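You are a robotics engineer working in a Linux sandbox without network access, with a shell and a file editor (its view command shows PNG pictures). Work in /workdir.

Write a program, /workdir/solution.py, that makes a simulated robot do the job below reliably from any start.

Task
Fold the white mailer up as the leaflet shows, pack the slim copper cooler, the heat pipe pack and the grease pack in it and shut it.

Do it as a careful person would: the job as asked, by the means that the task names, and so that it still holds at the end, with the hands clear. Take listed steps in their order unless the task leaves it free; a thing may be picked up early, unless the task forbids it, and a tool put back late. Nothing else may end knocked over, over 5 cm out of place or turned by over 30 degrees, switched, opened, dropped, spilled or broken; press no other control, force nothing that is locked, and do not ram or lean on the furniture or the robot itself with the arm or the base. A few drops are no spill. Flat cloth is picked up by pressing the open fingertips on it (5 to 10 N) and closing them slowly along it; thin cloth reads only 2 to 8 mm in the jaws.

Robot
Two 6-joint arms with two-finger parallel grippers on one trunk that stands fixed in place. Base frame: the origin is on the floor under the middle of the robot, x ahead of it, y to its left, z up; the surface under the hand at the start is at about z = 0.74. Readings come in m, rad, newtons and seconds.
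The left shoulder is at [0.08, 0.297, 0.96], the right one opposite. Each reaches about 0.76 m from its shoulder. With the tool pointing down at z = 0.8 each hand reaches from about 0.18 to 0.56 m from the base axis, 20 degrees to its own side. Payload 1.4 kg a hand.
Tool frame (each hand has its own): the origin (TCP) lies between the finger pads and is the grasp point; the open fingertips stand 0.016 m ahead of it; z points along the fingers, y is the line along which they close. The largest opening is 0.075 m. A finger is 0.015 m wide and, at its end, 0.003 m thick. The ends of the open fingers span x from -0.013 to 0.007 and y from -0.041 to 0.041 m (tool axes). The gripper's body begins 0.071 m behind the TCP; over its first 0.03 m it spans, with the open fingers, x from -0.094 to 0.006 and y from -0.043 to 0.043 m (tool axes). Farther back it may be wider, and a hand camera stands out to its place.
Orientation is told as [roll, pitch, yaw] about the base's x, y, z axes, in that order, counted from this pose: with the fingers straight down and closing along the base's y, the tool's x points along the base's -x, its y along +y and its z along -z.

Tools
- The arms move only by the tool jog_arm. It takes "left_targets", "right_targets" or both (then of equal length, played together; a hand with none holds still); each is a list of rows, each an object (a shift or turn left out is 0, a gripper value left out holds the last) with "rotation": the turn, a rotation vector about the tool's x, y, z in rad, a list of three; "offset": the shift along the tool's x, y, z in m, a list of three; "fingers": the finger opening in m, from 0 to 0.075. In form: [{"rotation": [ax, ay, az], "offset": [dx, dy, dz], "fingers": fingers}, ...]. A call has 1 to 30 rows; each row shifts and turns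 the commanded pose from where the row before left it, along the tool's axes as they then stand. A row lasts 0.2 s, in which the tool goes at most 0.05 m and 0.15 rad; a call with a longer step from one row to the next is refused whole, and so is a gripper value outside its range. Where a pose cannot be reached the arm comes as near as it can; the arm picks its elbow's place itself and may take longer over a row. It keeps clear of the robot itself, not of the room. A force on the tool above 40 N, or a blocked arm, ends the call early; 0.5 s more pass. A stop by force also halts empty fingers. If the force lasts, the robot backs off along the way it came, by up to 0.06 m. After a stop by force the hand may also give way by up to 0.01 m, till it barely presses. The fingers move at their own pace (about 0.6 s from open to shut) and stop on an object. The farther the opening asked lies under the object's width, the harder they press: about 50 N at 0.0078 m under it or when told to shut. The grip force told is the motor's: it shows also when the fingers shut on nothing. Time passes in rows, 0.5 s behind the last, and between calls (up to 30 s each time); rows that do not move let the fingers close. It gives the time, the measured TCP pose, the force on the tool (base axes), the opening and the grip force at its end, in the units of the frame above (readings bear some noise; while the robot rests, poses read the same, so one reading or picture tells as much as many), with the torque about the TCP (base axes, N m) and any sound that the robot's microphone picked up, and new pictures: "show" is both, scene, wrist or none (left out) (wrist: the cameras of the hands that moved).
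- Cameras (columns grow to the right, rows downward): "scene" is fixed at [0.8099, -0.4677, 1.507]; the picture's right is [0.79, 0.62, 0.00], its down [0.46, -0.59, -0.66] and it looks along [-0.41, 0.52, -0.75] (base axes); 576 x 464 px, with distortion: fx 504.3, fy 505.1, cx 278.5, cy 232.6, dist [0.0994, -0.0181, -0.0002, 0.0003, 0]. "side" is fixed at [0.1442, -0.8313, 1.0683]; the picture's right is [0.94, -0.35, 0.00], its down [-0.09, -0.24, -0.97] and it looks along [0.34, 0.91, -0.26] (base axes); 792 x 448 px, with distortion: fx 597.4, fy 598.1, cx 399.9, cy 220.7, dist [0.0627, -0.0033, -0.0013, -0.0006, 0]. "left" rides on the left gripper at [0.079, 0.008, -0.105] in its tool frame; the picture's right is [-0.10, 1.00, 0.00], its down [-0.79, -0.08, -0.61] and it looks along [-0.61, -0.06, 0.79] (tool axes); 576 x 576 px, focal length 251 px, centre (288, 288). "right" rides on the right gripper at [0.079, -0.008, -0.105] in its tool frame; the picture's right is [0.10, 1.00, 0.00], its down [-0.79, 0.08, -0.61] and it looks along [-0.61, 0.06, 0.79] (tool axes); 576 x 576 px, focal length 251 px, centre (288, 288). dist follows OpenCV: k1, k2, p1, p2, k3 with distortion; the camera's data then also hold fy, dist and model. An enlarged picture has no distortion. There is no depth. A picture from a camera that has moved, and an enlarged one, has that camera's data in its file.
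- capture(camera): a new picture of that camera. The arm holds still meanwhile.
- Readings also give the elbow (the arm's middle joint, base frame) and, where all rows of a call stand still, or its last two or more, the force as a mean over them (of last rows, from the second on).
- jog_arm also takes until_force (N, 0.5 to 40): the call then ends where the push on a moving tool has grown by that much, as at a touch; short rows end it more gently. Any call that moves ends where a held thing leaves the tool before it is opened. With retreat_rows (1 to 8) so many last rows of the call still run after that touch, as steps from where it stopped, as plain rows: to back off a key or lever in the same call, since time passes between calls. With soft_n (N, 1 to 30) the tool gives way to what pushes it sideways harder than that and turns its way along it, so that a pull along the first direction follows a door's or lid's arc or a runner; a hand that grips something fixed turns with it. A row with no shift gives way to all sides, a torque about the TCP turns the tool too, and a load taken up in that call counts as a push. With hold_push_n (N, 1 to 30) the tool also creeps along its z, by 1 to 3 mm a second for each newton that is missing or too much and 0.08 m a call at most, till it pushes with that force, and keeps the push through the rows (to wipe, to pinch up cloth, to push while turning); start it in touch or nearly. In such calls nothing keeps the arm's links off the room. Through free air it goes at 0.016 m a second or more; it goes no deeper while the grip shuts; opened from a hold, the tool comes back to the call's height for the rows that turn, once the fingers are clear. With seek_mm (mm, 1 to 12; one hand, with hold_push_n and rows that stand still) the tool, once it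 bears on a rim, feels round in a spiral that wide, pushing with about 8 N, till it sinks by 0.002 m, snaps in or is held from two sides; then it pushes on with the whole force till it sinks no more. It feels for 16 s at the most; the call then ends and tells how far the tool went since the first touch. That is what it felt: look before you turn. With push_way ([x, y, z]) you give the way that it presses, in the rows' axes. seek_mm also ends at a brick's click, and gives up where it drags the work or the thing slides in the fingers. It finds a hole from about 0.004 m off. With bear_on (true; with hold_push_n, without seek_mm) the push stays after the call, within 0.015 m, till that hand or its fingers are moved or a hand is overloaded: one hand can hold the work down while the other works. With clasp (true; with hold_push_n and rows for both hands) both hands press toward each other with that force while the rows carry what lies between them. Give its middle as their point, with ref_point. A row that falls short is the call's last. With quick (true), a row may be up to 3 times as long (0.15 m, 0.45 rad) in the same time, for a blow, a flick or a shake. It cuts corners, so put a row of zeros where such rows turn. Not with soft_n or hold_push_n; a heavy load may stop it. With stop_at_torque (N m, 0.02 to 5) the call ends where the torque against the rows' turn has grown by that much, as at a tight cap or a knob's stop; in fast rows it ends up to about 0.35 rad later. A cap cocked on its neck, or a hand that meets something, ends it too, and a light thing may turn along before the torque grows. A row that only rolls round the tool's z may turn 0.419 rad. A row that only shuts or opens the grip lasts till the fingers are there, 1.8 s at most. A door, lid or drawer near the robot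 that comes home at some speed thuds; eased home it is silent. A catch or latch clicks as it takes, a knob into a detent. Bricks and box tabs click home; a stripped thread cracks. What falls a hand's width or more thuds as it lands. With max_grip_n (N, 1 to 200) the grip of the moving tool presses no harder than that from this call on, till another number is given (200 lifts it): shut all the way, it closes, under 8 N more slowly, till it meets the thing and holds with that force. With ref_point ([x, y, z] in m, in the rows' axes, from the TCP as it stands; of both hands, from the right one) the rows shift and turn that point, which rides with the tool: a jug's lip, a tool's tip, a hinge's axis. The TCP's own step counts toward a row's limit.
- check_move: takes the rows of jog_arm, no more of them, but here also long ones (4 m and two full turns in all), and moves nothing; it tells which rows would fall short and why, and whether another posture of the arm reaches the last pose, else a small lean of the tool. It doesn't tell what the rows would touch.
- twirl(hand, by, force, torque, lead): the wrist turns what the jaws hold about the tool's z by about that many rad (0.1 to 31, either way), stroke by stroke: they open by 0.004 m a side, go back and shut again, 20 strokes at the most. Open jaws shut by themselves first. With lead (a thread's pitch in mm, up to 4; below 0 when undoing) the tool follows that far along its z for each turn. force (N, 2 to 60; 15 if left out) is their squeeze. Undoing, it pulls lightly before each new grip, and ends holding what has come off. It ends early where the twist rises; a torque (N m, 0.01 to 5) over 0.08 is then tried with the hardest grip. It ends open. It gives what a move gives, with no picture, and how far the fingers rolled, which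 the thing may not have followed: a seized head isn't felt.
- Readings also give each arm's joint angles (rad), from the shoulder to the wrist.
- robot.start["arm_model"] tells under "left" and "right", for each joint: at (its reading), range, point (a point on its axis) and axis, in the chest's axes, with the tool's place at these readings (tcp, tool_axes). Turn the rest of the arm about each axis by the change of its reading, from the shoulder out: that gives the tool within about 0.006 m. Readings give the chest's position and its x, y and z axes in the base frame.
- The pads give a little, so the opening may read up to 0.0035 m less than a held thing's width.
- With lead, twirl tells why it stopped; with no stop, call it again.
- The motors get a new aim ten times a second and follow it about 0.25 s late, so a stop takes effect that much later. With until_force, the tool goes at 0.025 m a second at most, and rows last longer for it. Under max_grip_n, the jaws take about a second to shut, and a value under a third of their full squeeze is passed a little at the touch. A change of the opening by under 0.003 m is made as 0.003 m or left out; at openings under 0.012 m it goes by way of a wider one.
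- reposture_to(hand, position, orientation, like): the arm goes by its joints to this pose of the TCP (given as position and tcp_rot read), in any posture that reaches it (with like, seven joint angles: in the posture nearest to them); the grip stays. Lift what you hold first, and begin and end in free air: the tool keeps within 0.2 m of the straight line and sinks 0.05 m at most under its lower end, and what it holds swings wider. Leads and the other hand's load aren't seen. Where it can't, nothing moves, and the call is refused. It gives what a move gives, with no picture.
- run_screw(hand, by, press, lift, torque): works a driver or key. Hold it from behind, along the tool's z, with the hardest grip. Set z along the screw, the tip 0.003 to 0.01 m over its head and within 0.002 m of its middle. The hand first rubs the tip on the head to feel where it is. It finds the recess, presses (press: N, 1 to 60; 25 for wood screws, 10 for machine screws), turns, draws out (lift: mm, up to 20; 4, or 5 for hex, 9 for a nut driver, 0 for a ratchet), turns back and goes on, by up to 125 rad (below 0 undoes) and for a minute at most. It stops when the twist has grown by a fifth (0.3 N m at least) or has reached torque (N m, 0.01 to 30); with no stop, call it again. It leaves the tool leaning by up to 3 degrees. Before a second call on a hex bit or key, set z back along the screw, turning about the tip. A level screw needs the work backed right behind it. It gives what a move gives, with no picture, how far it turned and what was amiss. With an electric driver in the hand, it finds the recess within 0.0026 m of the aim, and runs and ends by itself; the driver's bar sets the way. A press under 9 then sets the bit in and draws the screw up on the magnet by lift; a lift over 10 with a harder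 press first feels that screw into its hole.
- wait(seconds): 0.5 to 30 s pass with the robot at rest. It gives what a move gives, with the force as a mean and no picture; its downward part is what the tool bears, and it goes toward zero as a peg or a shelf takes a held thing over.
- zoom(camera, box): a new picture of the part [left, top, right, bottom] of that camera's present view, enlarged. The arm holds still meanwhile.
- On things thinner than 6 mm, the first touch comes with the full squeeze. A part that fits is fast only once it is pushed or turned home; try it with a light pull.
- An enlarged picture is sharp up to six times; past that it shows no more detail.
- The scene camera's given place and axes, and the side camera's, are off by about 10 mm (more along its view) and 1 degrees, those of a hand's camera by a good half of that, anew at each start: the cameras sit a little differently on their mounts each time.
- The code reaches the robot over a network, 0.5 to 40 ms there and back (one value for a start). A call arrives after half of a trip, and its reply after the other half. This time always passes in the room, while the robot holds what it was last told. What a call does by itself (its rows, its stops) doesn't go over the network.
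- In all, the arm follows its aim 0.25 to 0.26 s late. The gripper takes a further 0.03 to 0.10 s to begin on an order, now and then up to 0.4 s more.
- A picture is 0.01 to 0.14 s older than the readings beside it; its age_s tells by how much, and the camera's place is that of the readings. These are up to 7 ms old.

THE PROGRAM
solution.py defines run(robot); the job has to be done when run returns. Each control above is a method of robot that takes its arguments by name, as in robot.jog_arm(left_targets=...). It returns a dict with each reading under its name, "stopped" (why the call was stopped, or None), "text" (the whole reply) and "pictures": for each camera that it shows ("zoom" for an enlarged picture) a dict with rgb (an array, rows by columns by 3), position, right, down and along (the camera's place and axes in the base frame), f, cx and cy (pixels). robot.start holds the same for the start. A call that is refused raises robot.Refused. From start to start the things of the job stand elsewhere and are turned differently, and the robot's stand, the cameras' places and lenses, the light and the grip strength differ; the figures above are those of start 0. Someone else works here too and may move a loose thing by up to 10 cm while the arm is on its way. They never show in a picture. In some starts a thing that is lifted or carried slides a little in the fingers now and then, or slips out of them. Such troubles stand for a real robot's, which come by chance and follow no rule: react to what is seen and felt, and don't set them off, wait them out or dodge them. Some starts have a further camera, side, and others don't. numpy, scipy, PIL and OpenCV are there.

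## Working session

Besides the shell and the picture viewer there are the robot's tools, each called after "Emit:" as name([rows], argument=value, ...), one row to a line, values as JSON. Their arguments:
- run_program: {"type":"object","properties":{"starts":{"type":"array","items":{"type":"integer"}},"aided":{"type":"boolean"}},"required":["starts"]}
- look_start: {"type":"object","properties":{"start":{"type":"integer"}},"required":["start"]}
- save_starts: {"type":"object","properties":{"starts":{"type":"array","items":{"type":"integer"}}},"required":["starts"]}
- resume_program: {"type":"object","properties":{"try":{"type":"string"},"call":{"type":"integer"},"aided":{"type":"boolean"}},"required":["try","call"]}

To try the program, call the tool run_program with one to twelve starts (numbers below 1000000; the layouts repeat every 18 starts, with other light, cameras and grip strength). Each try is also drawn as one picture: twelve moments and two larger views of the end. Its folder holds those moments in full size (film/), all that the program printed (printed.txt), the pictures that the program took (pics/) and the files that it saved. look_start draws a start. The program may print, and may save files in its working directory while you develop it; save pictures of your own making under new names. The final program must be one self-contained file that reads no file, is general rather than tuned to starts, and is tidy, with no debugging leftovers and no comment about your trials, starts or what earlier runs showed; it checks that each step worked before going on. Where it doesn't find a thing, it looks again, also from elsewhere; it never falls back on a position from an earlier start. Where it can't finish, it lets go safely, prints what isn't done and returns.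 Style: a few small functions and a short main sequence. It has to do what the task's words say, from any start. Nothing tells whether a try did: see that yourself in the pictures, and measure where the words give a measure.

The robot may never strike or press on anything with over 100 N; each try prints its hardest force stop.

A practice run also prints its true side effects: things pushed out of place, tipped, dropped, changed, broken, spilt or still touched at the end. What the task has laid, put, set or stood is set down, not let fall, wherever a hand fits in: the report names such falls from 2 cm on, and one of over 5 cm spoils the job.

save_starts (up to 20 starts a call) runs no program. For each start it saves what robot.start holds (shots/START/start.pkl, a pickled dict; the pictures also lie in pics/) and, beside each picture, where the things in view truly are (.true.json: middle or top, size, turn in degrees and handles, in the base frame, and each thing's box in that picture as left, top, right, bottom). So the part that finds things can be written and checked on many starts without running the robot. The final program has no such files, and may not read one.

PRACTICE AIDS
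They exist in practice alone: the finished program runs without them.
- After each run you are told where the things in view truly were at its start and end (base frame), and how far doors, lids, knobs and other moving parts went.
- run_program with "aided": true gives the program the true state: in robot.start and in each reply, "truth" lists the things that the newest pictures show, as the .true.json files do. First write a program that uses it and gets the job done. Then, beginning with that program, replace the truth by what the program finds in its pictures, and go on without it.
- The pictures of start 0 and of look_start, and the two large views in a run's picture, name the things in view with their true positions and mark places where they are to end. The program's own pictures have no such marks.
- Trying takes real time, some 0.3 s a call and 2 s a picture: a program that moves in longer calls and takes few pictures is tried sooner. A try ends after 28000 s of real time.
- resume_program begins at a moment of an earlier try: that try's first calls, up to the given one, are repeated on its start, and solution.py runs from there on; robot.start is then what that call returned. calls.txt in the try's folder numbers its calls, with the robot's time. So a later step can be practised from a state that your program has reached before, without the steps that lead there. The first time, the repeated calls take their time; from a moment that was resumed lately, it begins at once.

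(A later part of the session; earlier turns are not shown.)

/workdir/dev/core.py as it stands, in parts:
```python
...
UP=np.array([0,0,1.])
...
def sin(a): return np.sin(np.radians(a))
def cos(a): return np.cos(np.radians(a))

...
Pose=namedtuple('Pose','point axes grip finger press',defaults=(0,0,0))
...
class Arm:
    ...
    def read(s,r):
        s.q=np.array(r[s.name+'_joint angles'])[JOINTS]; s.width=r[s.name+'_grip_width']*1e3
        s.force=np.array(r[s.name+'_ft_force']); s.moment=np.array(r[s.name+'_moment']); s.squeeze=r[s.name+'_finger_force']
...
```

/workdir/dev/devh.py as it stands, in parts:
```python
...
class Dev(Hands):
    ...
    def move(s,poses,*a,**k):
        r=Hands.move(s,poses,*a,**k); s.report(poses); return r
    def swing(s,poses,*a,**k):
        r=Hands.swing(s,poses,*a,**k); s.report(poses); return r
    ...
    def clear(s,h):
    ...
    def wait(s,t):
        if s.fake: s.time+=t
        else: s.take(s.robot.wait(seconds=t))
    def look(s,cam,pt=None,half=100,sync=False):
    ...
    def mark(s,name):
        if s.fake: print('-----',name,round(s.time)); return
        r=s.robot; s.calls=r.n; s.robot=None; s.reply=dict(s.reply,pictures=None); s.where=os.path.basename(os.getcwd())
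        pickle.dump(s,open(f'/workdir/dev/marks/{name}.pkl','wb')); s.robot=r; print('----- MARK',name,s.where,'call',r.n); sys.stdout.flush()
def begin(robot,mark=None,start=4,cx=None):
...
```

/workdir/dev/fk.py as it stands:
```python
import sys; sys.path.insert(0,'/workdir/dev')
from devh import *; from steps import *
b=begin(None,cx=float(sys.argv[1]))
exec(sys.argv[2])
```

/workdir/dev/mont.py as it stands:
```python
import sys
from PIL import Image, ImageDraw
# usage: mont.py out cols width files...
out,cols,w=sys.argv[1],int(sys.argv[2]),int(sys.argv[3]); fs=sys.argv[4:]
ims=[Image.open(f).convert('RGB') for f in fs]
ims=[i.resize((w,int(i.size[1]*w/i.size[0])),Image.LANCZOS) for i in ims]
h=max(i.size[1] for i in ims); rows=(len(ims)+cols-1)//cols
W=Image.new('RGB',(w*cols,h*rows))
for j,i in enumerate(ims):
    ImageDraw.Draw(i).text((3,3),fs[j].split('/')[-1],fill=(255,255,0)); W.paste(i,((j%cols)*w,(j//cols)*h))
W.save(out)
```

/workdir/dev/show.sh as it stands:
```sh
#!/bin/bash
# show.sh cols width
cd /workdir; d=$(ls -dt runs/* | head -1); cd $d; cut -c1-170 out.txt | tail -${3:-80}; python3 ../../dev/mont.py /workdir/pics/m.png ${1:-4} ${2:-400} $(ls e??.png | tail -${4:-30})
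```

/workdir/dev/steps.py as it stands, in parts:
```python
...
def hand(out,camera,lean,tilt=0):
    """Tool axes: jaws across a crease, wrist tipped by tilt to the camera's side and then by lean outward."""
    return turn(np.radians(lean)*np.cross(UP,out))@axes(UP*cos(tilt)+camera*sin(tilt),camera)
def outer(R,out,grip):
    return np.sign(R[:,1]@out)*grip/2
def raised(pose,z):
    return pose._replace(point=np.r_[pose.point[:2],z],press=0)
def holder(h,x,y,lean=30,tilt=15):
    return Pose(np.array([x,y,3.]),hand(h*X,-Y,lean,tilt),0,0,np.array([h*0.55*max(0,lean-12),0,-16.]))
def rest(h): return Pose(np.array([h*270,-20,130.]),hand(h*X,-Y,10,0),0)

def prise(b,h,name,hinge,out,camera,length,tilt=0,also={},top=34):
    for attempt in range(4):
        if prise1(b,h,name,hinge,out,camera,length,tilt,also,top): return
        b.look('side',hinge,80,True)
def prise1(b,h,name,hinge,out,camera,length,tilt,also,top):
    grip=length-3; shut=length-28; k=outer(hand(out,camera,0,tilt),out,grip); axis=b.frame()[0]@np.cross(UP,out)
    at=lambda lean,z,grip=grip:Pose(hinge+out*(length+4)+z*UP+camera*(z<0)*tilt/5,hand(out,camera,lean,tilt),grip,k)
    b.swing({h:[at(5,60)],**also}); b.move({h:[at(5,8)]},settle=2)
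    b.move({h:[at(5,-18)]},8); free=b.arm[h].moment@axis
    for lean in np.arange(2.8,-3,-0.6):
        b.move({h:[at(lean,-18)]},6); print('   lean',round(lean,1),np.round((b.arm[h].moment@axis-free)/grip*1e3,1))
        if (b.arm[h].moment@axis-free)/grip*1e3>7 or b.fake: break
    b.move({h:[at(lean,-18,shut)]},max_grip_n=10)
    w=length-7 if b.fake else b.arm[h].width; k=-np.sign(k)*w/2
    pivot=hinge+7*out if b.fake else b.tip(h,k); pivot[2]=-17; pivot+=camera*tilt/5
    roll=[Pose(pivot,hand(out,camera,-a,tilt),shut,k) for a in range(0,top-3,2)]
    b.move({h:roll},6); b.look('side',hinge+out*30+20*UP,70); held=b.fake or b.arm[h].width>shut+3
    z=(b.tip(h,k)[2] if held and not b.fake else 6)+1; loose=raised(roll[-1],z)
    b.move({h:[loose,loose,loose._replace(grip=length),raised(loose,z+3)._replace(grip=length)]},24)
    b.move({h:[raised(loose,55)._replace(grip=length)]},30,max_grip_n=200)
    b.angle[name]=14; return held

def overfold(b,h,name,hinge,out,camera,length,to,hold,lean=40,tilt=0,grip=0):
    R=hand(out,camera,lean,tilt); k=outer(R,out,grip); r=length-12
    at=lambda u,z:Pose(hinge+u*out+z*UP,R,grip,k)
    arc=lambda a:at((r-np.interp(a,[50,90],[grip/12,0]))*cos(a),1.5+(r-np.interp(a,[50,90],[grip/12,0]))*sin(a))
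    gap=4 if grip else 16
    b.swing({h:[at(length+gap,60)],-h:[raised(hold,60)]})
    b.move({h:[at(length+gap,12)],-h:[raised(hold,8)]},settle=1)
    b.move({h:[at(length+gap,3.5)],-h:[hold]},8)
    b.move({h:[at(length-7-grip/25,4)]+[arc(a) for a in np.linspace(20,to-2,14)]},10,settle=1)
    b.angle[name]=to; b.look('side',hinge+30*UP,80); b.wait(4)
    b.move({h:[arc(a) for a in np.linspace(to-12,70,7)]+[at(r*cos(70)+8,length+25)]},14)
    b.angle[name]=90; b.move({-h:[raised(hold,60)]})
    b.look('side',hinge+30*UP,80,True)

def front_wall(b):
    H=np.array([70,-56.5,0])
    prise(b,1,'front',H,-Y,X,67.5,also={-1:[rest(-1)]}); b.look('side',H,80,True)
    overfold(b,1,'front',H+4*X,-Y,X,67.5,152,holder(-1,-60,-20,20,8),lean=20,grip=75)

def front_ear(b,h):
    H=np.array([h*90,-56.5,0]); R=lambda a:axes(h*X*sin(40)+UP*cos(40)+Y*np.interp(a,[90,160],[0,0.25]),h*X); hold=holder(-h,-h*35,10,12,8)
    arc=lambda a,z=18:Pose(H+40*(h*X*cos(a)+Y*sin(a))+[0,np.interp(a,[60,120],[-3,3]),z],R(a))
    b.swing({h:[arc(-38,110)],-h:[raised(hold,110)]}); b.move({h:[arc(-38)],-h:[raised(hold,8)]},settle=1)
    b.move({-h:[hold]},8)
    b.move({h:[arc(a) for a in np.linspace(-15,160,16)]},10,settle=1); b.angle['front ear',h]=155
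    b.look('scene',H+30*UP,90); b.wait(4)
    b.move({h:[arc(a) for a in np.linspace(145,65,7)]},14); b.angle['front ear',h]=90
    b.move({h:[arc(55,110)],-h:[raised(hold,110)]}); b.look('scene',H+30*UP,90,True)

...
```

```bash
cd /workdir; dev/show.sh 4 400 70
```

```text
R [  70. -128.   60.] e [-6.7  1.1  2. ] F [ 1. -1.  3.] w 64.6/0 t 122
L [-270.  -20.  130.] e [-0.5 -5.2 -1.5] F [-0.  7. -1.] w 0.0/45 t 122
R [  70. -128.    8.] e [-1.8  0.7  1.1] F [ 6. -3.  1.] w 64.6/0 t 125
R [  70. -128.  -18.] e [ 1.8 -2.5 16.9] F [ 0. -1. 18.] w 64.6/0 t 126
R [  70. -128.  -18.] e [ 1.1 -1.8 17.1] F [ 5. -4. 15.] w 64.6/0 t 127
   lean 2.8 6.0
R [  70. -128.  -18.] e [ 1.7 -2.2 16.7] F [ 5. -6. 14.] w 64.6/0 t 128
   lean 2.2 15.7
R [  70. -128.  -18.] e [ 0.7 -0.4 17. ] F [ 1. -6. 14.] w 59.7/10 t 134
R [ 70. -66. -17.] e [ 1.1  1.6 21.9] F [ 4. -7. 11.] w 59.7/10 t 138
  >> e01 F=32 be+=92 i+=8 i-=10 t+=-1 t-=-1 | ([0.357, 0.016, 0.741], -91.0, 0)
R [ 70. -66.   9.] e [-0.2  1.5  0. ] F [-1.  1. -4.] w 67.6/0 t 140
R [ 70. -66.  55.] e [-0.4  2.7 -0.8] F [-0. -1. -3.] w 67.6/0 t 141
  >> e02 F=10 be+=92 i+=8 i-=10 t+=-1 t-=-1 | ([0.357, 0.016, 0.742], -91.0, 0)
R [  74. -128.   60.] e [ 2.3 -1.9 -1.8] F [-6.  3. -2.] w 74.7/0 t 143
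L [-60. -20.  60.] e [ 2.  -5.6 -0. ] F [-1.  0.  5.] w 0.0/44 t 143
R [  74. -128.   12.] e [ 3.3  0.1 -1.2] F [ 2. -1. -4.] w 74.7/0 t 145
L [-60. -20.   8.] e [2.  0.1 0.6] F [-2. -5.  2.] w 0.0/45 t 145
R [  74. -128.    4.] e [ 5.8 -2.7 -2.3] F [1. 0. 4.] w 74.7/0 t 147
L [-60. -20.   3.] e [ 2.8 -1.5 -1.4] F [-2. -1. 15.] w 0.0/45 t 147
R [74. -8. 29.] e [-3.9  1.5  0.3] F [ 6. -3.  1.] w 74.7/0 t 152
  >> e03 F=12 be+=92 be-=91 i-=10 t+=-1 t-=-1 | ([0.367, 0.015, 0.741], -87.0, 0)
R [ 74. -83.  92.] e [ 2.9 -0.8 -2.4] F [ 0.  1. -5.] w 74.7/0 t 159
L [-60. -20.  60.] e [ 2.5 -1.9  1.3] F [-1.  2. -4.] w 0.0/45 t 161
  >> e04 F=12 be+=92 be-=91 i-=10 t+=-1 t-=-1 | ([0.366, 0.015, 0.742], -87.0, 0)
----- MARK fw 032_start4 call 167
R [122. -84. 110.] e [ 1.7 -1.3 -1.5] F [-3.  6. -1.] w 0.0/45 t 163
L [-35.  10. 110.] e [-0.3 -1.7  0.2] F [-5. -5. -0.] w 0.0/45 t 163
R [122. -84.  18.] e [ 0.4 -0.6 -0.4] F [ 0. -1. -4.] w 0.0/45 t 166
L [-35.  10.   8.] e [-2.9 -1.  -0.8] F [-3. -6.  3.] w 0.0/44 t 166
L [-35.  10.   3.] e [-0.2 -1.5 -1.1] F [-3. -1. 14.] w 0.0/44 t 167
R [ 52. -40.  18.] e [-0.5  0.  -0.3] F [ 2. -7.  3.] w 0.0/44 t 172
  >> e05 F=12 be+=92 be-=91 i+=8 t+=-1 t-=-1 | ([0.366, 0.015, 0.741], -87.0, 0)
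R [107. -23.  18.] e [ 2.5 -7.2 -3.4] F [-3.  3. -4.] w 0.0/44 t 179
R [113. -27. 110.] e [-0.1 -0.9  0.9] F [-2. -0. -5.] w 0.0/44 t 181
L [-35.  10. 110.] e [-1.4 -1.4 -0.8] F [ 0.  0. -4.] w 0.0/45 t 181
  >> e06 F=12 be+=92 be-=91 i+=8 t+=-1 t-=-1 | ([0.366, 0.015, 0.741], -87.0, 0)
----- MARK fe1 032_start4 call 186
L [-122.  -84.  110.] e [ 0.3 -0.9 -0.4] F [ 3.  4. -0.] w 0.0/44 t 185
R [ 35.  10. 110.] e [ 0.4 -2.8 -0.1] F [ 6. -7. -0.] w 0.0/44 t 185
L [-122.  -84.   18.] e [-1.4 -3.2 -2.5] F [ 0. -0. -6.] w 0.0/44 t 188
R [35. 10.  8.] e [ 1.5 -1.4 -1.2] F [ 3. -6.  2.] w 0.0/44 t 188
R [35. 10.  3.] e [ 0.9 -2.8 -1. ] F [ 2. -1. 13.] w 0.0/45 t 189
L [-52. -40.  18.] e [0.8 0.4 0. ] F [-1. -7.  3.] w 0.0/44 t 194
  >> e07 F=11 be+=92 be-=91 fe-=-1 i-=10 t+=-1 t-=-1 | ([0.366, 0.015, 0.741], -87.0, 0)
L [-107.  -23.   18.] e [-0.6 -4.9 -3.1] F [ 4.  4. -5.] w 0.0/44 t 201
L [-113.  -27.  110.] e [ 1.  -3.   0.2] F [ 2. -0. -5.] w 0.0/45 t 203
R [ 35.  10. 110.] e [ 2.6 -0.2 -1.9] F [ 0.  0. -4.] w 0.0/45 t 203
  >> e08 F=11 be+=92 be-=91 fe-=-1 i-=10 t+=-1 t-=-1 | ([0.366, 0.015, 0.741], -87.0, 0)
----- MARK fe2 032_start4 call 205
```

```bash
cd /workdir; for cx in 357 385; do python3 dev/fk.py $cx "
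b.angle['back ear',1]=b.angle['back ear',-1]=92
b.swing({-1:[rest(-1)]})
for a in (0,30,40,50,60):
  for x,t in((60,0),(70,15),):
    b.angle['front']=a
    b.swing({1:[Pose(np.array([x,-56.5-7*cos(a),3+7*sin(a)]),hand(-Y,X,-a,t),60,30)]})
"; done
```

```text
L [-270.  -20.  130.] q [-3, 12, 113, 52, 80, -1] 
R [ 60. -64.   3.] q [50, 42, 100, 36, 90, -39] 
R [ 70. -64.   3.] q [44, 32, 116, 18, 79, -44] 
R [ 60. -63.   6.] q [42, 65, 65, 71, 71, -52] F:-0(f+1 t0)
R [ 70. -63.   6.] q [35, 55, 84, 55, 61, -54] F:-1(f+1 t0) be+:1(rail)
   UNREACHABLE 1 [ 60. -62.   7.] 29.0 [ 40.  77.  47.  81.  66. -57.]
R [ 60. -62.   7.] q [40, 77, 47, 81, 66, -57] TABLE:9
R [ 70. -62.   7.] q [34, 65, 70, 70, 56, -59] F:-1(f+1 t0) be+:1(rail) TABLE:13
   UNREACHABLE 1 [ 60. -61.   8.] 95.1 [ 38.  93.  15.  81.  61. -62.]
R [ 60. -61.   8.] q [38, 93, 15, 81, 61, -62] be+:-1(cam) be-:-1(f-1 t76) TABLE:-14
   UNREACHABLE 1 [ 70. -61.   8.] 26.1 [ 32.  77.  52.  81.  52. -64.]
R [ 70. -61.   8.] q [32, 77, 52, 81, 52, -64] be+:-0(rail) TABLE:-13
   UNREACHABLE 1 [ 60. -60.   9.] 140.0 [ 37.  96.  10.  81.  58. -68.]
R [ 60. -60.   9.] q [37, 96, 10, 81, 58, -68] be+:-1(cam) be-:-1(f-1 t64) TABLE:-25
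   UNREACHABLE 1 [ 70. -60.   9.] 129.7 [ 31.  96.  14.  81.  49. -69.]
R [ 70. -60.   9.] q [31, 96, 14, 81, 49, -69] TABLE:-46
L [-270.  -20.  130.] q [-2, 18, 105, 54, 80, -1] 
R [ 60. -64.   3.] q [47, 45, 93, 39, 90, -42] 
R [ 70. -64.   3.] q [41, 35, 110, 21, 79, -47] 
R [ 60. -63.   6.] q [39, 71, 53, 78, 71, -54] F:-0(f+1 t0)
R [ 70. -63.   6.] q [33, 60, 74, 61, 61, -56] F:-1(f+1 t0) be+:1(rail)
   UNREACHABLE 1 [ 60. -62.   7.] 113.8 [ 38.  93.   8.  81.  67. -58.]
R [ 60. -62.   7.] q [38, 93, 8, 81, 67, -58] be+:-1(cam) be-:-1(f-1 t68) TABLE:14
R [ 70. -62.   7.] q [32, 71, 57, 77, 57, -61] F:-1(f+1 t0) be+:1(rail) TABLE:13
   UNREACHABLE 1 [ 60. -61.   8.] 115.7 [ 36.  95.   8.  81.  63. -63.]
R [ 60. -61.   8.] q [36, 95, 8, 81, 63, -63] be+:-1(cam) be-:-1(f-1 t72) TABLE:0
   UNREACHABLE 1 [ 70. -61.   8.] 127.3 [ 30.  92.  15.  81.  53. -65.]
R [ 70. -61.   8.] q [30, 92, 15, 81, 53, -65] TABLE:-14
   UNREACHABLE 1 [ 60. -60.   9.] 151.4 [ 35.  97.   5.  81.  59. -69.]
R [ 60. -60.   9.] q [35, 97, 5, 81, 59, -69] be+:-1(cam) be-:-1(f-1 t72) TABLE:-10
   UNREACHABLE 1 [ 70. -60.   9.] 123.3 [ 29. 100.   5.  81.  50. -69.]
R [ 70. -60.   9.] q [29, 100, 5, 81, 50, -69] be+:5(stalk) TABLE:-47
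```

```bash
cd /workdir; python3 - <<'E'
s=open('dev/steps.py').read()
i=s.index("def overfold"); j=s.index("def front_ear")
s=s[:i]+'''def overfold(b,h,name,hinge,out,camera,length,to,hold,lean=40,tilt=0,grip=0):
    R=hand(out,camera,lean,tilt); k=outer(R,out,grip); r=length-12
    at=lambda u,z:Pose(hinge+u*out+z*UP,R,grip,k)
    arc=lambda a:at(r*cos(a),1.5+r*sin(a))
    if grip: start=length+2; lift=[at(length*cos(a)-12*sin(lean)-np.interp(a,[13,35],[2,6]),1.5+length*sin(a)-12*cos(lean)) for a in range(13,66,4)]
    else: start=length+16; lift=[at(length-7,4)]+[arc(a) for a in range(20,75,10)]
    b.swing({h:[at(start,60)],-h:[raised(hold,60)]})
    b.move({h:[at(start,12)],-h:[raised(hold,8)]},settle=1)
    b.move({h:[at(start,4.5)],-h:[hold]},8,settle=0)
    b.move({h:lift+[arc(a) for a in np.linspace(80,to-2,8)]},10,settle=1)
    b.angle[name]=to; b.look('side',hinge+30*UP,80); b.wait(4)
    b.move({h:[arc(a) for a in np.linspace(to-12,70,7)]+[at(r*cos(70)+8,length+25)]},14)
    b.angle[name]=90; b.move({-h:[raised(hold,60)]})
    b.look('side',hinge+30*UP,80,True)

def front_wall(b):
    H=np.array([70,-56.5,0])
    prise(b,1,'front',H,-Y,X,67.5,also={-1:[rest(-1)]},top=38,hold=4); b.look('side',H,80,True); b.mark('fp')
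    front_over(b)
def front_over(b):
    H=np.array([70,-56.5,0])
    overfold(b,1,'front',H+4*X,-Y,X,67.5,152,holder(-1,-60,-20,20,8),lean=20,grip=75)

'''+s[j:]
s=s.replace("also={},top=34):","also={},top=34,hold=0):").replace("also,top)","also,top,hold)")
s=s.replace("b.move({h:roll},6); ","b.move({h:roll},6); hold and b.wait(hold); ")
open('dev/steps.py','w').write(s)
E
cat > solution.py <<'E'
import sys; sys.path.insert(0,'/workdir/dev')
from devh import *; from steps import *
def run(robot):
    b=begin(robot,'sl')
    front_wall(b); b.mark('fw')
    if b.now['front']>70: front_ear(b,1); b.mark('fe1'); front_ear(b,-1); b.mark('fe2')
E
```

```text
(no output)
```

Emit:
resume_program(try="028_start4", call=124, aided=true)

```text
start 4: the program ran to its end; ended at 167 s after 46 calls; force stops 0; side effects: none; picture: runs/033_start4/film.png
truly, at the start (base frame, m): white mailer middle [0.359, 0.013, 0.741], turned -90.0 degrees; slim copper cooler middle [0.464, 0.322, 0.748], turned 128.0 degrees; white mailer inside top [0.363, 0.013, 0.743], turned -90.0 degrees; heat pipe pack middle [0.448, -0.297, 0.748], turned -32.0 degrees; grease pack middle [0.633, 0.233, 0.748], turned -173.0 degrees; white mailer right outer wall middle [0.358, -0.115, 0.741], turned to -0.0 degrees (shut 90.0, open 0.0); white mailer right front ear middle [0.269, -0.101, 0.741], turned to -0.0 degrees (shut 90.0, open 0.0); white mailer right wall top middle [0.358, -0.152, 0.741], turned to 0.0 degrees (shut 90.0, open 0.0); white mailer right inner wall middle [0.358, -0.189, 0.741], turned to 0.0 degrees (shut 90.0, open 0.0); white mailer right back ear middle [0.448, -0.103, 0.741], turned to 0.0 degrees (shut 90.0, open 0.0); white mailer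 front wall middle [0.269, 0.014, 0.741], turned to 0.0 degrees (shut 90.0, open 0.0); white mailer back wall middle [0.45, 0.012, 0.741], turned to -0.0 degrees (shut 90.0, open 0.0); white mailer right lid wing middle [0.538, -0.096, 0.741], turned to 0.0 degrees (shut 90.0, open 0.0); white mailer left front ear middle [0.271, 0.129, 0.741], turned to -0.0 degrees (shut 90.0, open 0.0); white mailer lid middle [0.539, 0.011, 0.741], turned to -0.0 degrees (shut 90.0, open 0.0); white mailer left outer wall middle [0.361, 0.14, 0.741], turned to -0.0 degrees (shut 90.0, open 0.0)
truly, at the end (base frame, m): white mailer middle [0.366, 0.015, 0.742], turned -87.0 degrees; slim copper cooler middle [0.464, 0.322, 0.748], turned 128.0 degrees; white mailer inside top [0.37, 0.015, 0.743], turned -87.0 degrees; heat pipe pack middle [0.448, -0.297, 0.748], turned -32.0 degrees; grease pack middle [0.633, 0.233, 0.748], turned -173.0 degrees; white mailer left outer wall middle [0.359, 0.142, 0.742], turned to 0.1 degrees (shut 90.0, open 0.0); white mailer left front ear middle [0.272, 0.125, 0.751], turned to 0.1 degrees (shut 90.0, open 0.0); white mailer front wall middle [0.277, 0.01, 0.751], turned to 16.6 degrees (shut 90.0, open 0.0); white mailer right front ear middle [0.285, -0.105, 0.751], turned to 0.0 degrees (shut 90.0, open 0.0); white mailer left wall top middle [0.357, 0.18, 0.742], turned to -0.9 degrees (shut 90.0, open 0.0); white mailer left back ear middle [0.45, 0.109, 0.767], turned to 91.4 degrees (shut 90.0, open 0.0); white mailer right outer wall middle [0.373, -0.112, 0.742], turned to 0.1 degrees (shut 90.0, open 0.0); white mailer left inner wall middle [0.355, 0.216, 0.747], turned to 9.7 degrees (shut 90.0, open 0.0); white mailer back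 wall middle [0.457, 0.02, 0.742], turned to -0.0 degrees (shut 90.0, open 0.0); white mailer right wall top middle [0.375, -0.15, 0.742], turned to -1.1 degrees (shut 90.0, open 0.0); white mailer right back ear middle [0.46, -0.069, 0.767], turned to 91.7 degrees (shut 90.0, open 0.0)
truly, parts that move: white mailer right outer wall turns from 90 (shut) to 0 (open) degrees: -0 at the start, -0 to 0.1 on the way, 0.1 at the end; white mailer right front ear turns from 90 (shut) to 0 (open) degrees: -0 at the start, -0 to -0 on the way, 0 at the end; white mailer right wall top turns from 90 (shut) to 0 (open) degrees: 0 at the start, -1.1 to 0 on the way, -1.1 at the end; white mailer right inner wall turns from 90 (shut) to 0 (open) degrees: 0 at the start, 0 to 8.3 on the way, 8.3 at the end; white mailer right back ear turns from 90 (shut) to 0 (open) degrees: 0 at the start, 0 to 91.7 on the way, 91.7 at the end; white mailer front wall turns from 90 (shut) to 0 (open) degrees: 0 at the start, 0 to 35.2 on the way, 16.6 at the end; white mailer back wall turns from 90 (shut) to 0 (open) degrees: -0 at the start, -0 to -0 on the way, -0 at the end; white mailer right lid wing turns from 90 (shut) to 0 (open) degrees: 0 at the start, 0 to 0 on the way, 0 at the end
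```

```bash
cd /workdir; dev/show.sh 4 400 45
```

```text
R [  70. -128.   60.] e [-5.   0.6  1.2] F [ 2. -1.  3.] w 64.6/0 t 122
L [-270.  -20.  130.] e [-1.1 -3.5 -0.6] F [-1.  7. -1.] w 0.0/45 t 122
R [  70. -128.    8.] e [-0.9  2.8  1.3] F [ 5. -4.  1.] w 64.6/0 t 125
R [  70. -128.  -18.] e [ 2.4 -1.5 17.3] F [ 4. -2. 18.] w 64.6/0 t 126
R [  70. -128.  -18.] e [ 2.9 -0.6 16.9] F [ 4. -3. 14.] w 64.6/0 t 127
   lean 2.8 5.4
R [  70. -128.  -18.] e [ 2.9 -1.2 16.9] F [ 5. -3. 15.] w 64.6/0 t 128
   lean 2.2 7.0
R [  70. -128.  -18.] e [ 2.7 -0.6 17.2] F [ 4. -7. 14.] w 64.6/0 t 129
   lean 1.6 17.2
R [  70. -128.  -18.] e [ 2.3  0.6 17.2] F [ 5. -7. 15.] w 61.6/7 t 135
R [ 72. -64. -17.] e [ 1.   1.3 21.2] F [ 5. -6. 11.] w 61.6/6 t 139
  >> e01 F=35 be+=92 i+=8 i-=10 t+=-1 t-=-1 | ([0.357, 0.016, 0.741], -91.0, 0)
R [ 72. -64.   9.] e [ 0.2  2.  -0.5] F [-0. -0. -3.] w 67.4/0 t 146
R [ 72. -64.  55.] e [-0.6  2.8 -1.2] F [-0. -1. -4.] w 67.4/0 t 147
  >> e02 F=15 be+=92 i+=8 i-=10 t+=-1 t-=-1 | ([0.358, 0.016, 0.742], -91.0, 0)
----- MARK fp 033_start4 call 151
R [  74. -126.   60.] e [ 2.2 -2.  -1.3] F [-6.  4. -2.] w 74.5/0 t 149
L [-60. -20.  60.] e [ 2.6 -2.7 -1.1] F [-0. -0.  4.] w 0.0/44 t 149
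R [  74. -126.   12.] e [ 2.8 -0.3 -1.2] F [ 5. -3.  2.] w 74.5/0 t 151
L [-60. -20.   8.] e [ 1.3 -1.5 -0.2] F [ 0. -2. -2.] w 0.0/45 t 151
R [  74. -126.    4.] e [ 2.5 -2.3 -1.1] F [-1.  1.  3.] w 74.5/0 t 153
L [-60. -20.   3.] e [ 2.9 -1.5 -1.3] F [-2. -1. 14.] w 0.0/44 t 153
R [74. -8. 29.] e [-0.4  0.8  0.7] F [ 6. -5.  2.] w 74.5/0 t 158
  >> e03 F=17 be+=92 be-=91 i-=10 t+=-1 t-=-1 | ([0.367, 0.014, 0.741], -87.0, 0)
R [ 74. -83.  92.] e [ 2.   0.5 -0.4] F [-0.  0. -4.] w 74.5/0 t 166
L [-60. -20.  60.] e [ 1.3 -3.5 -0.4] F [-0.  0. -5.] w 0.0/45 t 168
  >> e04 F=17 be+=92 be-=91 i-=10 t+=-1 t-=-1 | ([0.366, 0.015, 0.742], -87.0, 0)
----- MARK fw 033_start4 call 170
```

```bash
cd /workdir; cat > solution.py <<'E'
import sys; sys.path.insert(0,'/workdir/dev')
from devh import *; from steps import *
def run(robot):
    b=begin(robot,'fp')
    h=1; hinge=np.array([74,-56.5,0]); out=-Y; length=67.5; lean=20; grip=75; hold=holder(-1,-60,-20,20,8)
    R=hand(out,X,lean,0); k=outer(R,out,grip); r=length-12
    at=lambda u,z:Pose(hinge+u*out+z*UP,R,grip,k)
    start=length+2
    b.swing({h:[at(start,60)],-h:[raised(hold,60)]})
    b.move({h:[at(start,12)],-h:[raised(hold,8)]},settle=1)
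    b.move({h:[at(start,4.5)],-h:[hold]},8,settle=0)
    b.look('side',hinge+out*55+20*UP,50)
    for a in (15,21,27,33,41,49,57):
        b.move({h:[at(length*cos(a)-12*sin(lean)-np.interp(a,[13,35],[2,6]),1.5+length*sin(a)-12*cos(lean))]},10)
        b.look('side',hinge+out*55+20*UP,50)
E
```

```text
(no output)
```

Emit:
resume_program(try="033_start4", call=151, aided=true)

```text
start 4: the program ran to its end; ended at 161 s after 30 calls; force stops 0; side effects: parcel is still touched; picture: runs/034_start4/film.png
truly, at the start (base frame, m): white mailer middle [0.359, 0.013, 0.741], turned -90.0 degrees; slim copper cooler middle [0.464, 0.322, 0.748], turned 128.0 degrees; white mailer inside top [0.363, 0.013, 0.743], turned -90.0 degrees; heat pipe pack middle [0.448, -0.297, 0.748], turned -32.0 degrees; grease pack middle [0.633, 0.233, 0.748], turned -173.0 degrees; white mailer right outer wall middle [0.358, -0.115, 0.741], turned to -0.0 degrees (shut 90.0, open 0.0); white mailer right front ear middle [0.269, -0.101, 0.741], turned to -0.0 degrees (shut 90.0, open 0.0); white mailer right wall top middle [0.358, -0.152, 0.741], turned to 0.0 degrees (shut 90.0, open 0.0); white mailer right inner wall middle [0.358, -0.189, 0.741], turned to 0.0 degrees (shut 90.0, open 0.0); white mailer right back ear middle [0.448, -0.103, 0.741], turned to 0.0 degrees (shut 90.0, open 0.0); white mailer front wall middle [0.269, 0.014, 0.741], turned to 0.0 degrees (shut 90.0, open 0.0); white mailer back wall middle [0.45, 0.012, 0.741], turned to -0.0 degrees (shut 90.0, open 0.0); white mailer right lid wing middle [0.538, -0.096, 0.741], turned to 0.0 degrees (shut 90.0, open 0.0); white mailer left front ear middle [0.271, 0.129,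 0.741], turned to -0.0 degrees (shut 90.0, open 0.0); white mailer lid middle [0.539, 0.011, 0.741], turned to -0.0 degrees (shut 90.0, open 0.0); white mailer left outer wall middle [0.361, 0.14, 0.741], turned to -0.0 degrees (shut 90.0, open 0.0)
truly, at the end (base frame, m): white mailer middle [0.367, 0.014, 0.741], turned -86.0 degrees; slim copper cooler middle [0.464, 0.322, 0.748], turned 128.0 degrees; white mailer inside top [0.371, 0.014, 0.743], turned -86.0 degrees; heat pipe pack middle [0.448, -0.297, 0.748], turned -32.0 degrees; grease pack middle [0.633, 0.233, 0.748], turned -173.0 degrees; white mailer left outer wall middle [0.359, 0.141, 0.742], turned to 0.1 degrees (shut 90.0, open 0.0); white mailer right front ear middle [0.286, -0.106, 0.751], turned to 0.0 degrees (shut 90.0, open 0.0); white mailer left front ear middle [0.272, 0.124, 0.751], turned to 0.1 degrees (shut 90.0, open 0.0); white mailer front wall middle [0.278, 0.009, 0.751], turned to 16.6 degrees (shut 90.0, open 0.0); white mailer left wall top middle [0.357, 0.179, 0.742], turned to -0.9 degrees (shut 90.0, open 0.0); white mailer left back ear middle [0.45, 0.109, 0.767], turned to 91.4 degrees (shut 90.0, open 0.0); white mailer right outer wall middle [0.375, -0.113, 0.742], turned to 0.1 degrees (shut 90.0, open 0.0); white mailer back wall middle [0.457, 0.02, 0.741], turned to -0.0 degrees (shut 90.0, open 0.0); white mailer right wall top middle [0.377, -0.15, 0.742], turned to -1.1 degrees (shut 90.0, open 0.0); white mailer left inner wall middle [0.355, 0.215, 0.747], turned to 9.7 degrees (shut 90.0, open 0.0); white mailer right inner wall middle [0.379, -0.187, 0.746], turned to 8.3 degrees (shut 90.0, open 0.0)
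truly, parts that move: white mailer right outer wall turns from 90 (shut) to 0 (open) degrees: -0 at the start, -0 to 0.1 on the way, 0.1 at the end; white mailer right front ear turns from 90 (shut) to 0 (open) degrees: -0 at the start, -0 to -0 on the way, 0 at the end; white mailer right wall top turns from 90 (shut) to 0 (open) degrees: 0 at the start, -1.1 to 0 on the way, -1.1 at the end; white mailer right inner wall turns from 90 (shut) to 0 (open) degrees: 0 at the start, 0 to 8.3 on the way, 8.3 at the end; white mailer right back ear turns from 90 (shut) to 0 (open) degrees: 0 at the start, 0 to 91.7 on the way, 91.7 at the end; white mailer front wall turns from 90 (shut) to 0 (open) degrees: 0 at the start, 0 to 35.2 on the way, 16.6 at the end; white mailer back wall turns from 90 (shut) to 0 (open) degrees: -0 at the start, -0 to -0 on the way, -0 at the end; white mailer right lid wing turns from 90 (shut) to 0 (open) degrees: 0 at the start, 0 to 0 on the way, 0 at the end
```

```bash
cd /workdir; dev/show.sh 4 400 45
```

```text
R [  74. -126.   60.] e [ 2.5 -2.  -1.6] F [-7.  3. -1.] w 74.5/0 t 149
L [-60. -20.  60.] e [ 2.8 -2.9 -0.7] F [-1. -0.  3.] w 0.0/45 t 149
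R [  74. -126.   12.] e [ 3.7 -1.1 -1.1] F [ 6. -3.  2.] w 74.5/0 t 151
L [-60. -20.   8.] e [2.  1.2 1.1] F [-1. -1. -1.] w 0.0/45 t 151
R [  74. -126.    4.] e [ 2.8 -1.4 -0.5] F [-0. -0.  3.] w 74.5/0 t 153
L [-60. -20.   3.] e [ 3.3 -1.2 -1.1] F [-3. -3. 15.] w 0.0/44 t 153
  >> e01 F=15 be-=91 i+=8 i-=10 t+=-1 t-=-1 | ([0.358, 0.016, 0.741], -91.0, 0)
R [  74. -115.    8.] e [ 2.5 -2.4 -2. ] F [ 6. -4.  1.] w 74.7/0 t 154
  >> e02 F=16 be-=91 i+=8 i-=10 t+=-1 t-=-1 | ([0.358, 0.016, 0.741], -91.0, 0)
R [  74. -112.   14.] e [ 3.4 -3.9 -4.7] F [-1. -1. -6.] w 74.7/0 t 155
  >> e03 F=19 be-=91 i+=8 i-=10 t+=-1 t-=-1 | ([0.359, 0.016, 0.741], -91.0, 0)
R [  74. -108.   21.] e [ 4.6 -5.  -5.2] F [-1. -1. -6.] w 74.7/0 t 156
  >> e04 F=22 be-=91 i+=8 i-=10 t+=-1 t-=-1 | ([0.36, 0.015, 0.741], -90.0, 0)
R [  74. -103.   27.] e [ 7.1 -7.  -5.9] F [ 0. -2. -7.] w 74.7/0 t 157
  >> e05 F=24 be-=91 i+=8 i-=10 t+=-1 t-=-1 | ([0.362, 0.015, 0.741], -89.0, 0)
R [ 74. -97.  35.] e [ 8.6 -8.7 -6.2] F [ 0. -2. -7.] w 74.7/1 t 158
  >> e06 F=26 be-=91 i+=8 i-=10 t+=-1 t-=-1 | ([0.365, 0.014, 0.741], -88.0, 0)
R [ 74. -91.  41.] e [ 3.2 -5.1 -1.3] F [-0. -0. -5.] w 74.5/0 t 160
  >> e07 F=17 be-=91 i+=8 i-=10 t+=-1 t-=-1 | ([0.367, 0.014, 0.741], -86.0, 0)
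R [ 74. -83.  47.] e [ 0.7 -2.6 -2.2] F [-0. -0. -4.] w 74.5/0 t 161
  >> e08 F=17 be-=91 i+=8 i-=10 t+=-1 t-=-1 | ([0.367, 0.014, 0.741], -86.0, 0)
```

View /workdir/pics/m.png

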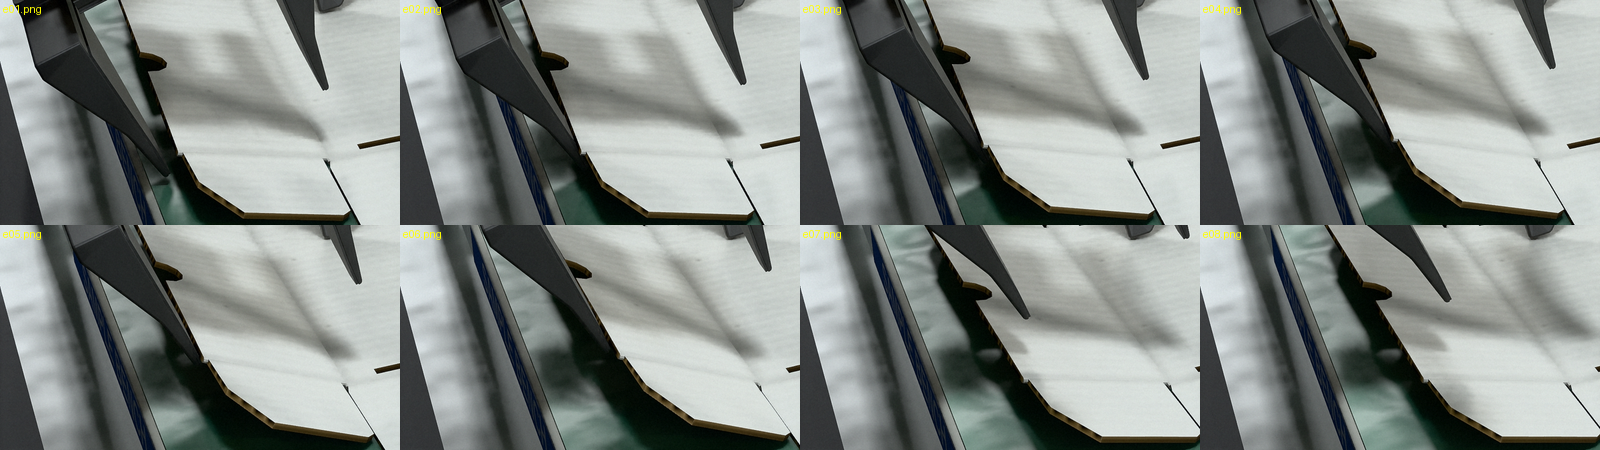

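```bash
cd /workdir; python3 dev/fk.py 357 "
b.angle['back ear',1]=b.angle['back ear',-1]=92
def test(hold,x,tilt,lean=20,grip=75):
    print('hold',hold.point,'pusher',x,tilt)
    b.angle['front']=15; b.verbose=False; b.swing({1:[rest(1)],-1:[hold._replace(press=0)]})
    R=hand(-Y,X,lean,tilt); k=outer(R,-Y,grip)
    for a in (15,50,90,120,152):
        b.angle['front']=a
        u,z=(67.5*cos(a)-4,1.5+67.5*sin(a)-11) if a<70 else (55.5*cos(a),1.5+55.5*sin(a))
        b.swing({1:[Pose(np.array([x,-56.5-u,z]),R,grip,k)]}); print('  ',a,'R',b.clear(1),'| L',b.clear(-1))
    print('  q',np.degrees(b.arm[-1].goal).round())
test(holder(-1,-20,40,30,10),50,15)
test(holder(-1,-10,30,40,0),40,20)
test(Pose(np.array([-50,45,3]),hand(-Y,-X,0,25),60),85,20)
test(Pose(np.array([-55,40,3]),hand(-X,-Y,0,10),50),85,25)
"
```

```text
hold [-20.  40.   3.] pusher 50 15
   15 R F:-1(f+1 t12) BEAM:6(rail) ARM:35 | L ARM:35
   50 R F:-1(f+1 t12) | L 
   90 R F:-1(f+1 t0) | L F:4(cam)
   120 R F:-1(f+1 t0) ARM:42 | L ARM:42
   152 R F:-1(f+1 t0) ARM:24 | L ARM:24
  q [ 28.  39. 114.  -1.  69.  36.]
hold [-10.  30.   3.] pusher 40 20
   15 R F:-1(f+1 t12) BEAM:6(rail) | L be-:-1(rail)
   50 R F:-1(f+1 t8) | L be-:-1(rail)
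   90 R F:-1(f+1 t0) | L F:4(cam) fe-:6(cam) be-:-1(rail)
   120 R F:-1(f+1 t0) | L be-:-1(rail)
   152 R F:-1(f+1 t0) ARM:35 | L be-:-1(rail) ARM:35
  q [ 24.  45. 108.   4.  54.  32.]
hold [-50  45   3] pusher 85 20
   15 R F:-1(f+1 t12) fe+:0(f+1 t12) BEAM:6(rail) | L be-:6(f+1 t64)
   50 R F:-1(f+1 t12) fe+:-1(f+1 t12) | L be-:6(f+1 t64)
   90 R F:-1(f+1 t0) fe+:-1(f+1 t4) ARM:44 | L be-:6(f+1 t64) ARM:44
   120 R F:-1(f+1 t0) fe+:-1(f+1 t0) ARM:39 | L be-:6(f+1 t64) ARM:39
   152 R F:-1(f+1 t0) fe+:0(f+1 t4) be+:-1(f-1 t0) ARM:26 | L F:-1(f-1 t36) be-:6(f+1 t64) ARM:26
  q [ 32.  38. 108.  17.  69. -54.]
hold [-55  40   3] pusher 85 25
   15 R F:-1(f+1 t12) fe+:0(f+1 t12) BEAM:6(rail) | L be-:-1(f+1 t40)
   50 R F:-1(f+1 t12) fe+:-1(f+1 t12) | L be-:-1(f+1 t40)
   90 R F:-1(f+1 t0) fe+:-1(f+1 t4) | L be-:-1(f+1 t40)
   120 R F:-1(f+1 t0) fe+:-1(f+1 t0) | L be-:-1(f+1 t40)
   152 R F:-1(f+1 t0) fe+:-0(f+1 t4) be+:-1(f-1 t0) | L be-:-1(f+1 t40)
  q [35. 42. 98. 28. 96. 36.]
```

```bash
cd /workdir; cat > /tmp/t.py <<'E'
b.angle['back ear',1]=b.angle['back ear',-1]=92
def test(hold,x,tilt,lean=20,grip=75):
    print('hold',hold.point,'pusher',x,tilt)
    b.angle['front']=15; b.verbose=False; b.swing({1:[rest(1)],-1:[hold._replace(press=0)]})
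    R=hand(-Y,X,lean,tilt); k=outer(R,-Y,grip)
    for a in (15,90,120,152):
        b.angle['front']=a
        u,z=(67.5*cos(a)-4,1.5+67.5*sin(a)-11) if a<70 else (55.5*cos(a),1.5+55.5*sin(a))
        b.swing({1:[Pose(np.array([x,-56.5-u,z]),R,grip,k)]}); print('  ',a,'R',b.clear(1),'| L',b.clear(-1))
    print('  q',np.degrees(b.arm[-1].goal).round())
test(holder(-1,-18,45,30,5),45,25)
test(holder(-1,-18,45,30,10),45,28)
test(holder(-1,-25,48,25,5),50,28)
E
python3 dev/fk.py 357 "$(cat /tmp/t.py)";python3 dev/fk.py 385 "$(cat /tmp/t.py)"
```

```text
hold [-18.  45.   3.] pusher 45 25
   15 R F:-1(f+1 t12) BEAM:6(rail) | L 
   90 R F:-1(f+1 t0) | L 
   120 R F:-1(f+1 t0) | L 
   152 R F:-1(f+1 t0) ARM:37 | L ARM:37
  q [ 27.  43. 106.   8.  66.  33.]
hold [-18.  45.   3.] pusher 45 28
   15 R F:-1(f+1 t12) BEAM:6(rail) | L 
   90 R F:-1(f+1 t0) | L F:3(cam)
   120 R F:-1(f+1 t0) | L 
   152 R F:-1(f+1 t0) ARM:42 | L ARM:42
  q [ 28.  40. 112.   0.  69.  36.]
hold [-25.  48.   3.] pusher 50 28
   15 R F:-1(f+1 t12) BEAM:6(rail) | L 
   90 R F:-1(f+1 t0) | L 
   120 R F:-1(f+1 t0) | L 
   152 R F:-1(f+1 t0) ARM:43 | L ARM:43
  q [ 27.  43. 103.  14.  71.  33.]
hold [-18.  45.   3.] pusher 45 25
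   15 R F:-1(f+1 t12) | L 
   90 R F:-1(f+1 t0) | L 
   120 R F:-1(f+1 t0) | L 
   152 R F:-1(f+1 t0) ARM:37 | L ARM:37
  q [25. 47. 98. 13. 66. 32.]
hold [-18.  45.   3.] pusher 45 28
   15 R F:-1(f+1 t12) | L 
   90 R F:-1(f+1 t0) | L F:3(cam)
   120 R F:-1(f+1 t0) | L 
   152 R F:-1(f+1 t0) ARM:42 | L ARM:42
  q [ 26.  43. 105.   5.  69.  34.]
hold [-25.  48.   3.] pusher 50 28
   15 R F:-1(f+1 t12) | L 
   90 R F:-1(f+1 t0) | L 
   120 R F:-1(f+1 t0) | L 
   152 R F:-1(f+1 t0) ARM:43 | L ARM:43
  q [26. 47. 95. 18. 70. 31.]
```

```bash
cd /workdir; python3 - <<'E'
s=open('dev/steps.py').read()
s=s.replace("overfold(b,1,'front',H+4*X,-Y,X,67.5,152,holder(-1,-60,-20,20,8),lean=20,grip=75)","overfold(b,1,'front',H-25*X,-Y,X,67.5,152,holder(-1,-20,45,28,5),lean=21,tilt=28,grip=75)")
s=s.replace("np.interp(a,[13,35],[2,6])","np.interp(a,[13,35],[3,8])")
open('dev/steps.py','w').write(s)
E
cat > solution.py <<'E'
import sys; sys.path.insert(0,'/workdir/dev')
from devh import *; from steps import *
def run(robot):
    b=begin(robot,'fp')
    front_over(b); b.mark('fw')
    if b.now['front']>70: front_ear(b,1); b.mark('fe1'); front_ear(b,-1); b.mark('fe2')
E
```

```text
(no output)
```

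Emit:
resume_program(try="033_start4", call=151, aided=true)

```text
start 4: the program crashed; ended at 150 s after 3 calls; force stops 0; side effects: none; picture: runs/035_start4/film.png
truly, at the start (base frame, m): white mailer middle [0.359, 0.013, 0.741], turned -90.0 degrees; slim copper cooler middle [0.464, 0.322, 0.748], turned 128.0 degrees; white mailer inside top [0.363, 0.013, 0.743], turned -90.0 degrees; heat pipe pack middle [0.448, -0.297, 0.748], turned -32.0 degrees; grease pack middle [0.633, 0.233, 0.748], turned -173.0 degrees; white mailer right outer wall middle [0.358, -0.115, 0.741], turned to -0.0 degrees (shut 90.0, open 0.0); white mailer right front ear middle [0.269, -0.101, 0.741], turned to -0.0 degrees (shut 90.0, open 0.0); white mailer right wall top middle [0.358, -0.152, 0.741], turned to 0.0 degrees (shut 90.0, open 0.0); white mailer right inner wall middle [0.358, -0.189, 0.741], turned to 0.0 degrees (shut 90.0, open 0.0); white mailer right back ear middle [0.448, -0.103, 0.741], turned to 0.0 degrees (shut 90.0, open 0.0); white mailer front wall middle [0.269, 0.014, 0.741], turned to 0.0 degrees (shut 90.0, open 0.0); white mailer back wall middle [0.45, 0.012, 0.741], turned to -0.0 degrees (shut 90.0, open 0.0); white mailer right lid wing middle [0.538, -0.096, 0.741], turned to 0.0 degrees (shut 90.0, open 0.0); white mailer left front ear middle [0.271, 0.129, 0.741], turned to -0.0 degrees (shut 90.0, open 0.0); white mailer lid middle [0.539, 0.011, 0.741], turned to -0.0 degrees (shut 90.0, open 0.0); white mailer left outer wall middle [0.361, 0.14, 0.741], turned to -0.0 degrees (shut 90.0, open 0.0)
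truly, at the end (base frame, m): white mailer middle [0.358, 0.016, 0.742], turned -91.0 degrees; slim copper cooler middle [0.464, 0.322, 0.748], turned 128.0 degrees; white mailer inside top [0.362, 0.016, 0.743], turned -91.0 degrees; heat pipe pack middle [0.448, -0.297, 0.748], turned -32.0 degrees; grease pack middle [0.633, 0.233, 0.748], turned -173.0 degrees; white mailer front wall middle [0.269, 0.018, 0.75], turned to 15.4 degrees (shut 90.0, open 0.0); white mailer back wall middle [0.448, 0.014, 0.742], turned to -0.0 degrees (shut 90.0, open 0.0); white mailer left back ear middle [0.449, 0.103, 0.767], turned to 91.4 degrees (shut 90.0, open 0.0); white mailer right front ear middle [0.267, -0.097, 0.75], turned to 0.0 degrees (shut 90.0, open 0.0); white mailer right back ear middle [0.445, -0.075, 0.767], turned to 91.7 degrees (shut 90.0, open 0.0); white mailer left outer wall middle [0.361, 0.144, 0.742], turned to 0.1 degrees (shut 90.0, open 0.0); white mailer right outer wall middle [0.355, -0.111, 0.742], turned to 0.1 degrees (shut 90.0, open 0.0); white mailer lid middle [0.537, 0.012, 0.742], turned to 0.0 degrees (shut 90.0, open 0.0); white mailer left wall top middle [0.361, 0.181, 0.742], turned to -0.9 degrees (shut 90.0, open 0.0); white mailer right wall top middle [0.354, -0.149, 0.742], turned to -1.1 degrees (shut 90.0, open 0.0); white mailer left front ear middle [0.272, 0.133, 0.75], turned to 0.1 degrees (shut 90.0, open 0.0)
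truly, parts that move: white mailer right outer wall turns from 90 (shut) to 0 (open) degrees: -0 at the start, -0 to 0.1 on the way, 0.1 at the end; white mailer right front ear turns from 90 (shut) to 0 (open) degrees: -0 at the start, -0 to -0 on the way, 0 at the end; white mailer right wall top turns from 90 (shut) to 0 (open) degrees: 0 at the start, -1.1 to 0 on the way, -1.1 at the end; white mailer right inner wall turns from 90 (shut) to 0 (open) degrees: 0 at the start, 0 to 8.2 on the way, 8.2 at the end; white mailer right back ear turns from 90 (shut) to 0 (open) degrees: 0 at the start, 0 to 91.7 on the way, 91.7 at the end; white mailer front wall turns from 90 (shut) to 0 (open) degrees: 0 at the start, 0 to 15.4 on the way, 15.4 at the end; white mailer back wall turns from 90 (shut) to 0 (open) degrees: -0 at the start, -0 to -0 on the way, -0 at the end; white mailer right lid wing turns from 90 (shut) to 0 (open) degrees: 0 at the start, 0 to 0 on the way, 0 at the end
Traceback (most recent call last):
  File "solution.py", line 5, in run
    front_over(b); b.mark('fw')
    ~~~~~~~~~~^^^
  File "/workdir/dev/steps.py", line 57, in front_over
    overfold(b,1,'front',H-25*X,-Y,X,67.5,152,holder(-1,-20,45,28,5),lean=21,tilt=28,grip=75)
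    ~~~~~~~~^^^^^^^^^^^^^^^^^^^^^^^^^^^^^^^^^^^^^^^^^^^^^^^^^^^^^^^^^^^^^^^^^^^^^^^^^^^^^^^^^
  File "/workdir/dev/steps.py", line 43, in overfold
    b.move({h:[at(start,12)],-h:[raised(hold,8)]},settle=1)
    ~~~~~~^^^^^^^^^^^^^^^^^^^^^^^^^^^^^^^^^^^^^^^^^^^^^^^^^
  File "/workdir/dev/devh.py", line 43, in move
    r=Hands.move(s,poses,*a,**k); s.report(poses); return r
  File "/workdir/dev/core.py", line 153, in move
    return s.play({h:s.line(h,p,step) for h,p in poses.items()},settle,**options)
           ~~~~~~^^^^^^^^^^^^^^^^^^^^^^^^^^^^^^^^^^^^^^^^^^^^^^^^^^^^^^^^^^^^^^^^
  File "/workdir/dev/devh.py", line 69, in play
    if not s.fake: return Hands.play(s,paths,settle,**o)
                          ~~~~~~~~~~^^^^^^^^^^^^^^^^^^^^
  File "/workdir/dev/core.py", line 133, in play
    done=s.send({h:s.arm[h].rows(path+path[-1:]*(n-len(path))) for h,path in paths.items()},**options)
  File "/workdir/dev/core.py", line 125, in send
    if 'every row' not in text: raise Trouble(text[:200])
                                ^^^^^^^^^^^^^^^^^^^^^^^^^
core.Trouble: right hand would fall short: row 3 (row 3: the arm would meet the robot's body; short by 0.017 m and 0.0 rad; no clear posture reaches the last pose from here; it does with the tool turned by [-0.244,
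```

```bash
cd /workdir; dev/show.sh 3 500 45
```

```text
R [  45. -126.   60.] e [ 2.1 -1.1 -1.4] F [-6.  5. -2.] w 74.5/0 t 150
L [-20.  45.  60.] e [ 2.9 -3.9  0.7] F [-3. -6.  1.] w 0.0/45 t 150ls: cannot access 'e??.png': No such file or directory
Traceback (most recent call last):
  File "/workdir/runs/035_start4/../../dev/mont.py", line 7, in <module>
    h=max(i.size[1] for i in ims); rows=(len(ims)+cols-1)//cols
ValueError: max() iterable argument is empty
```

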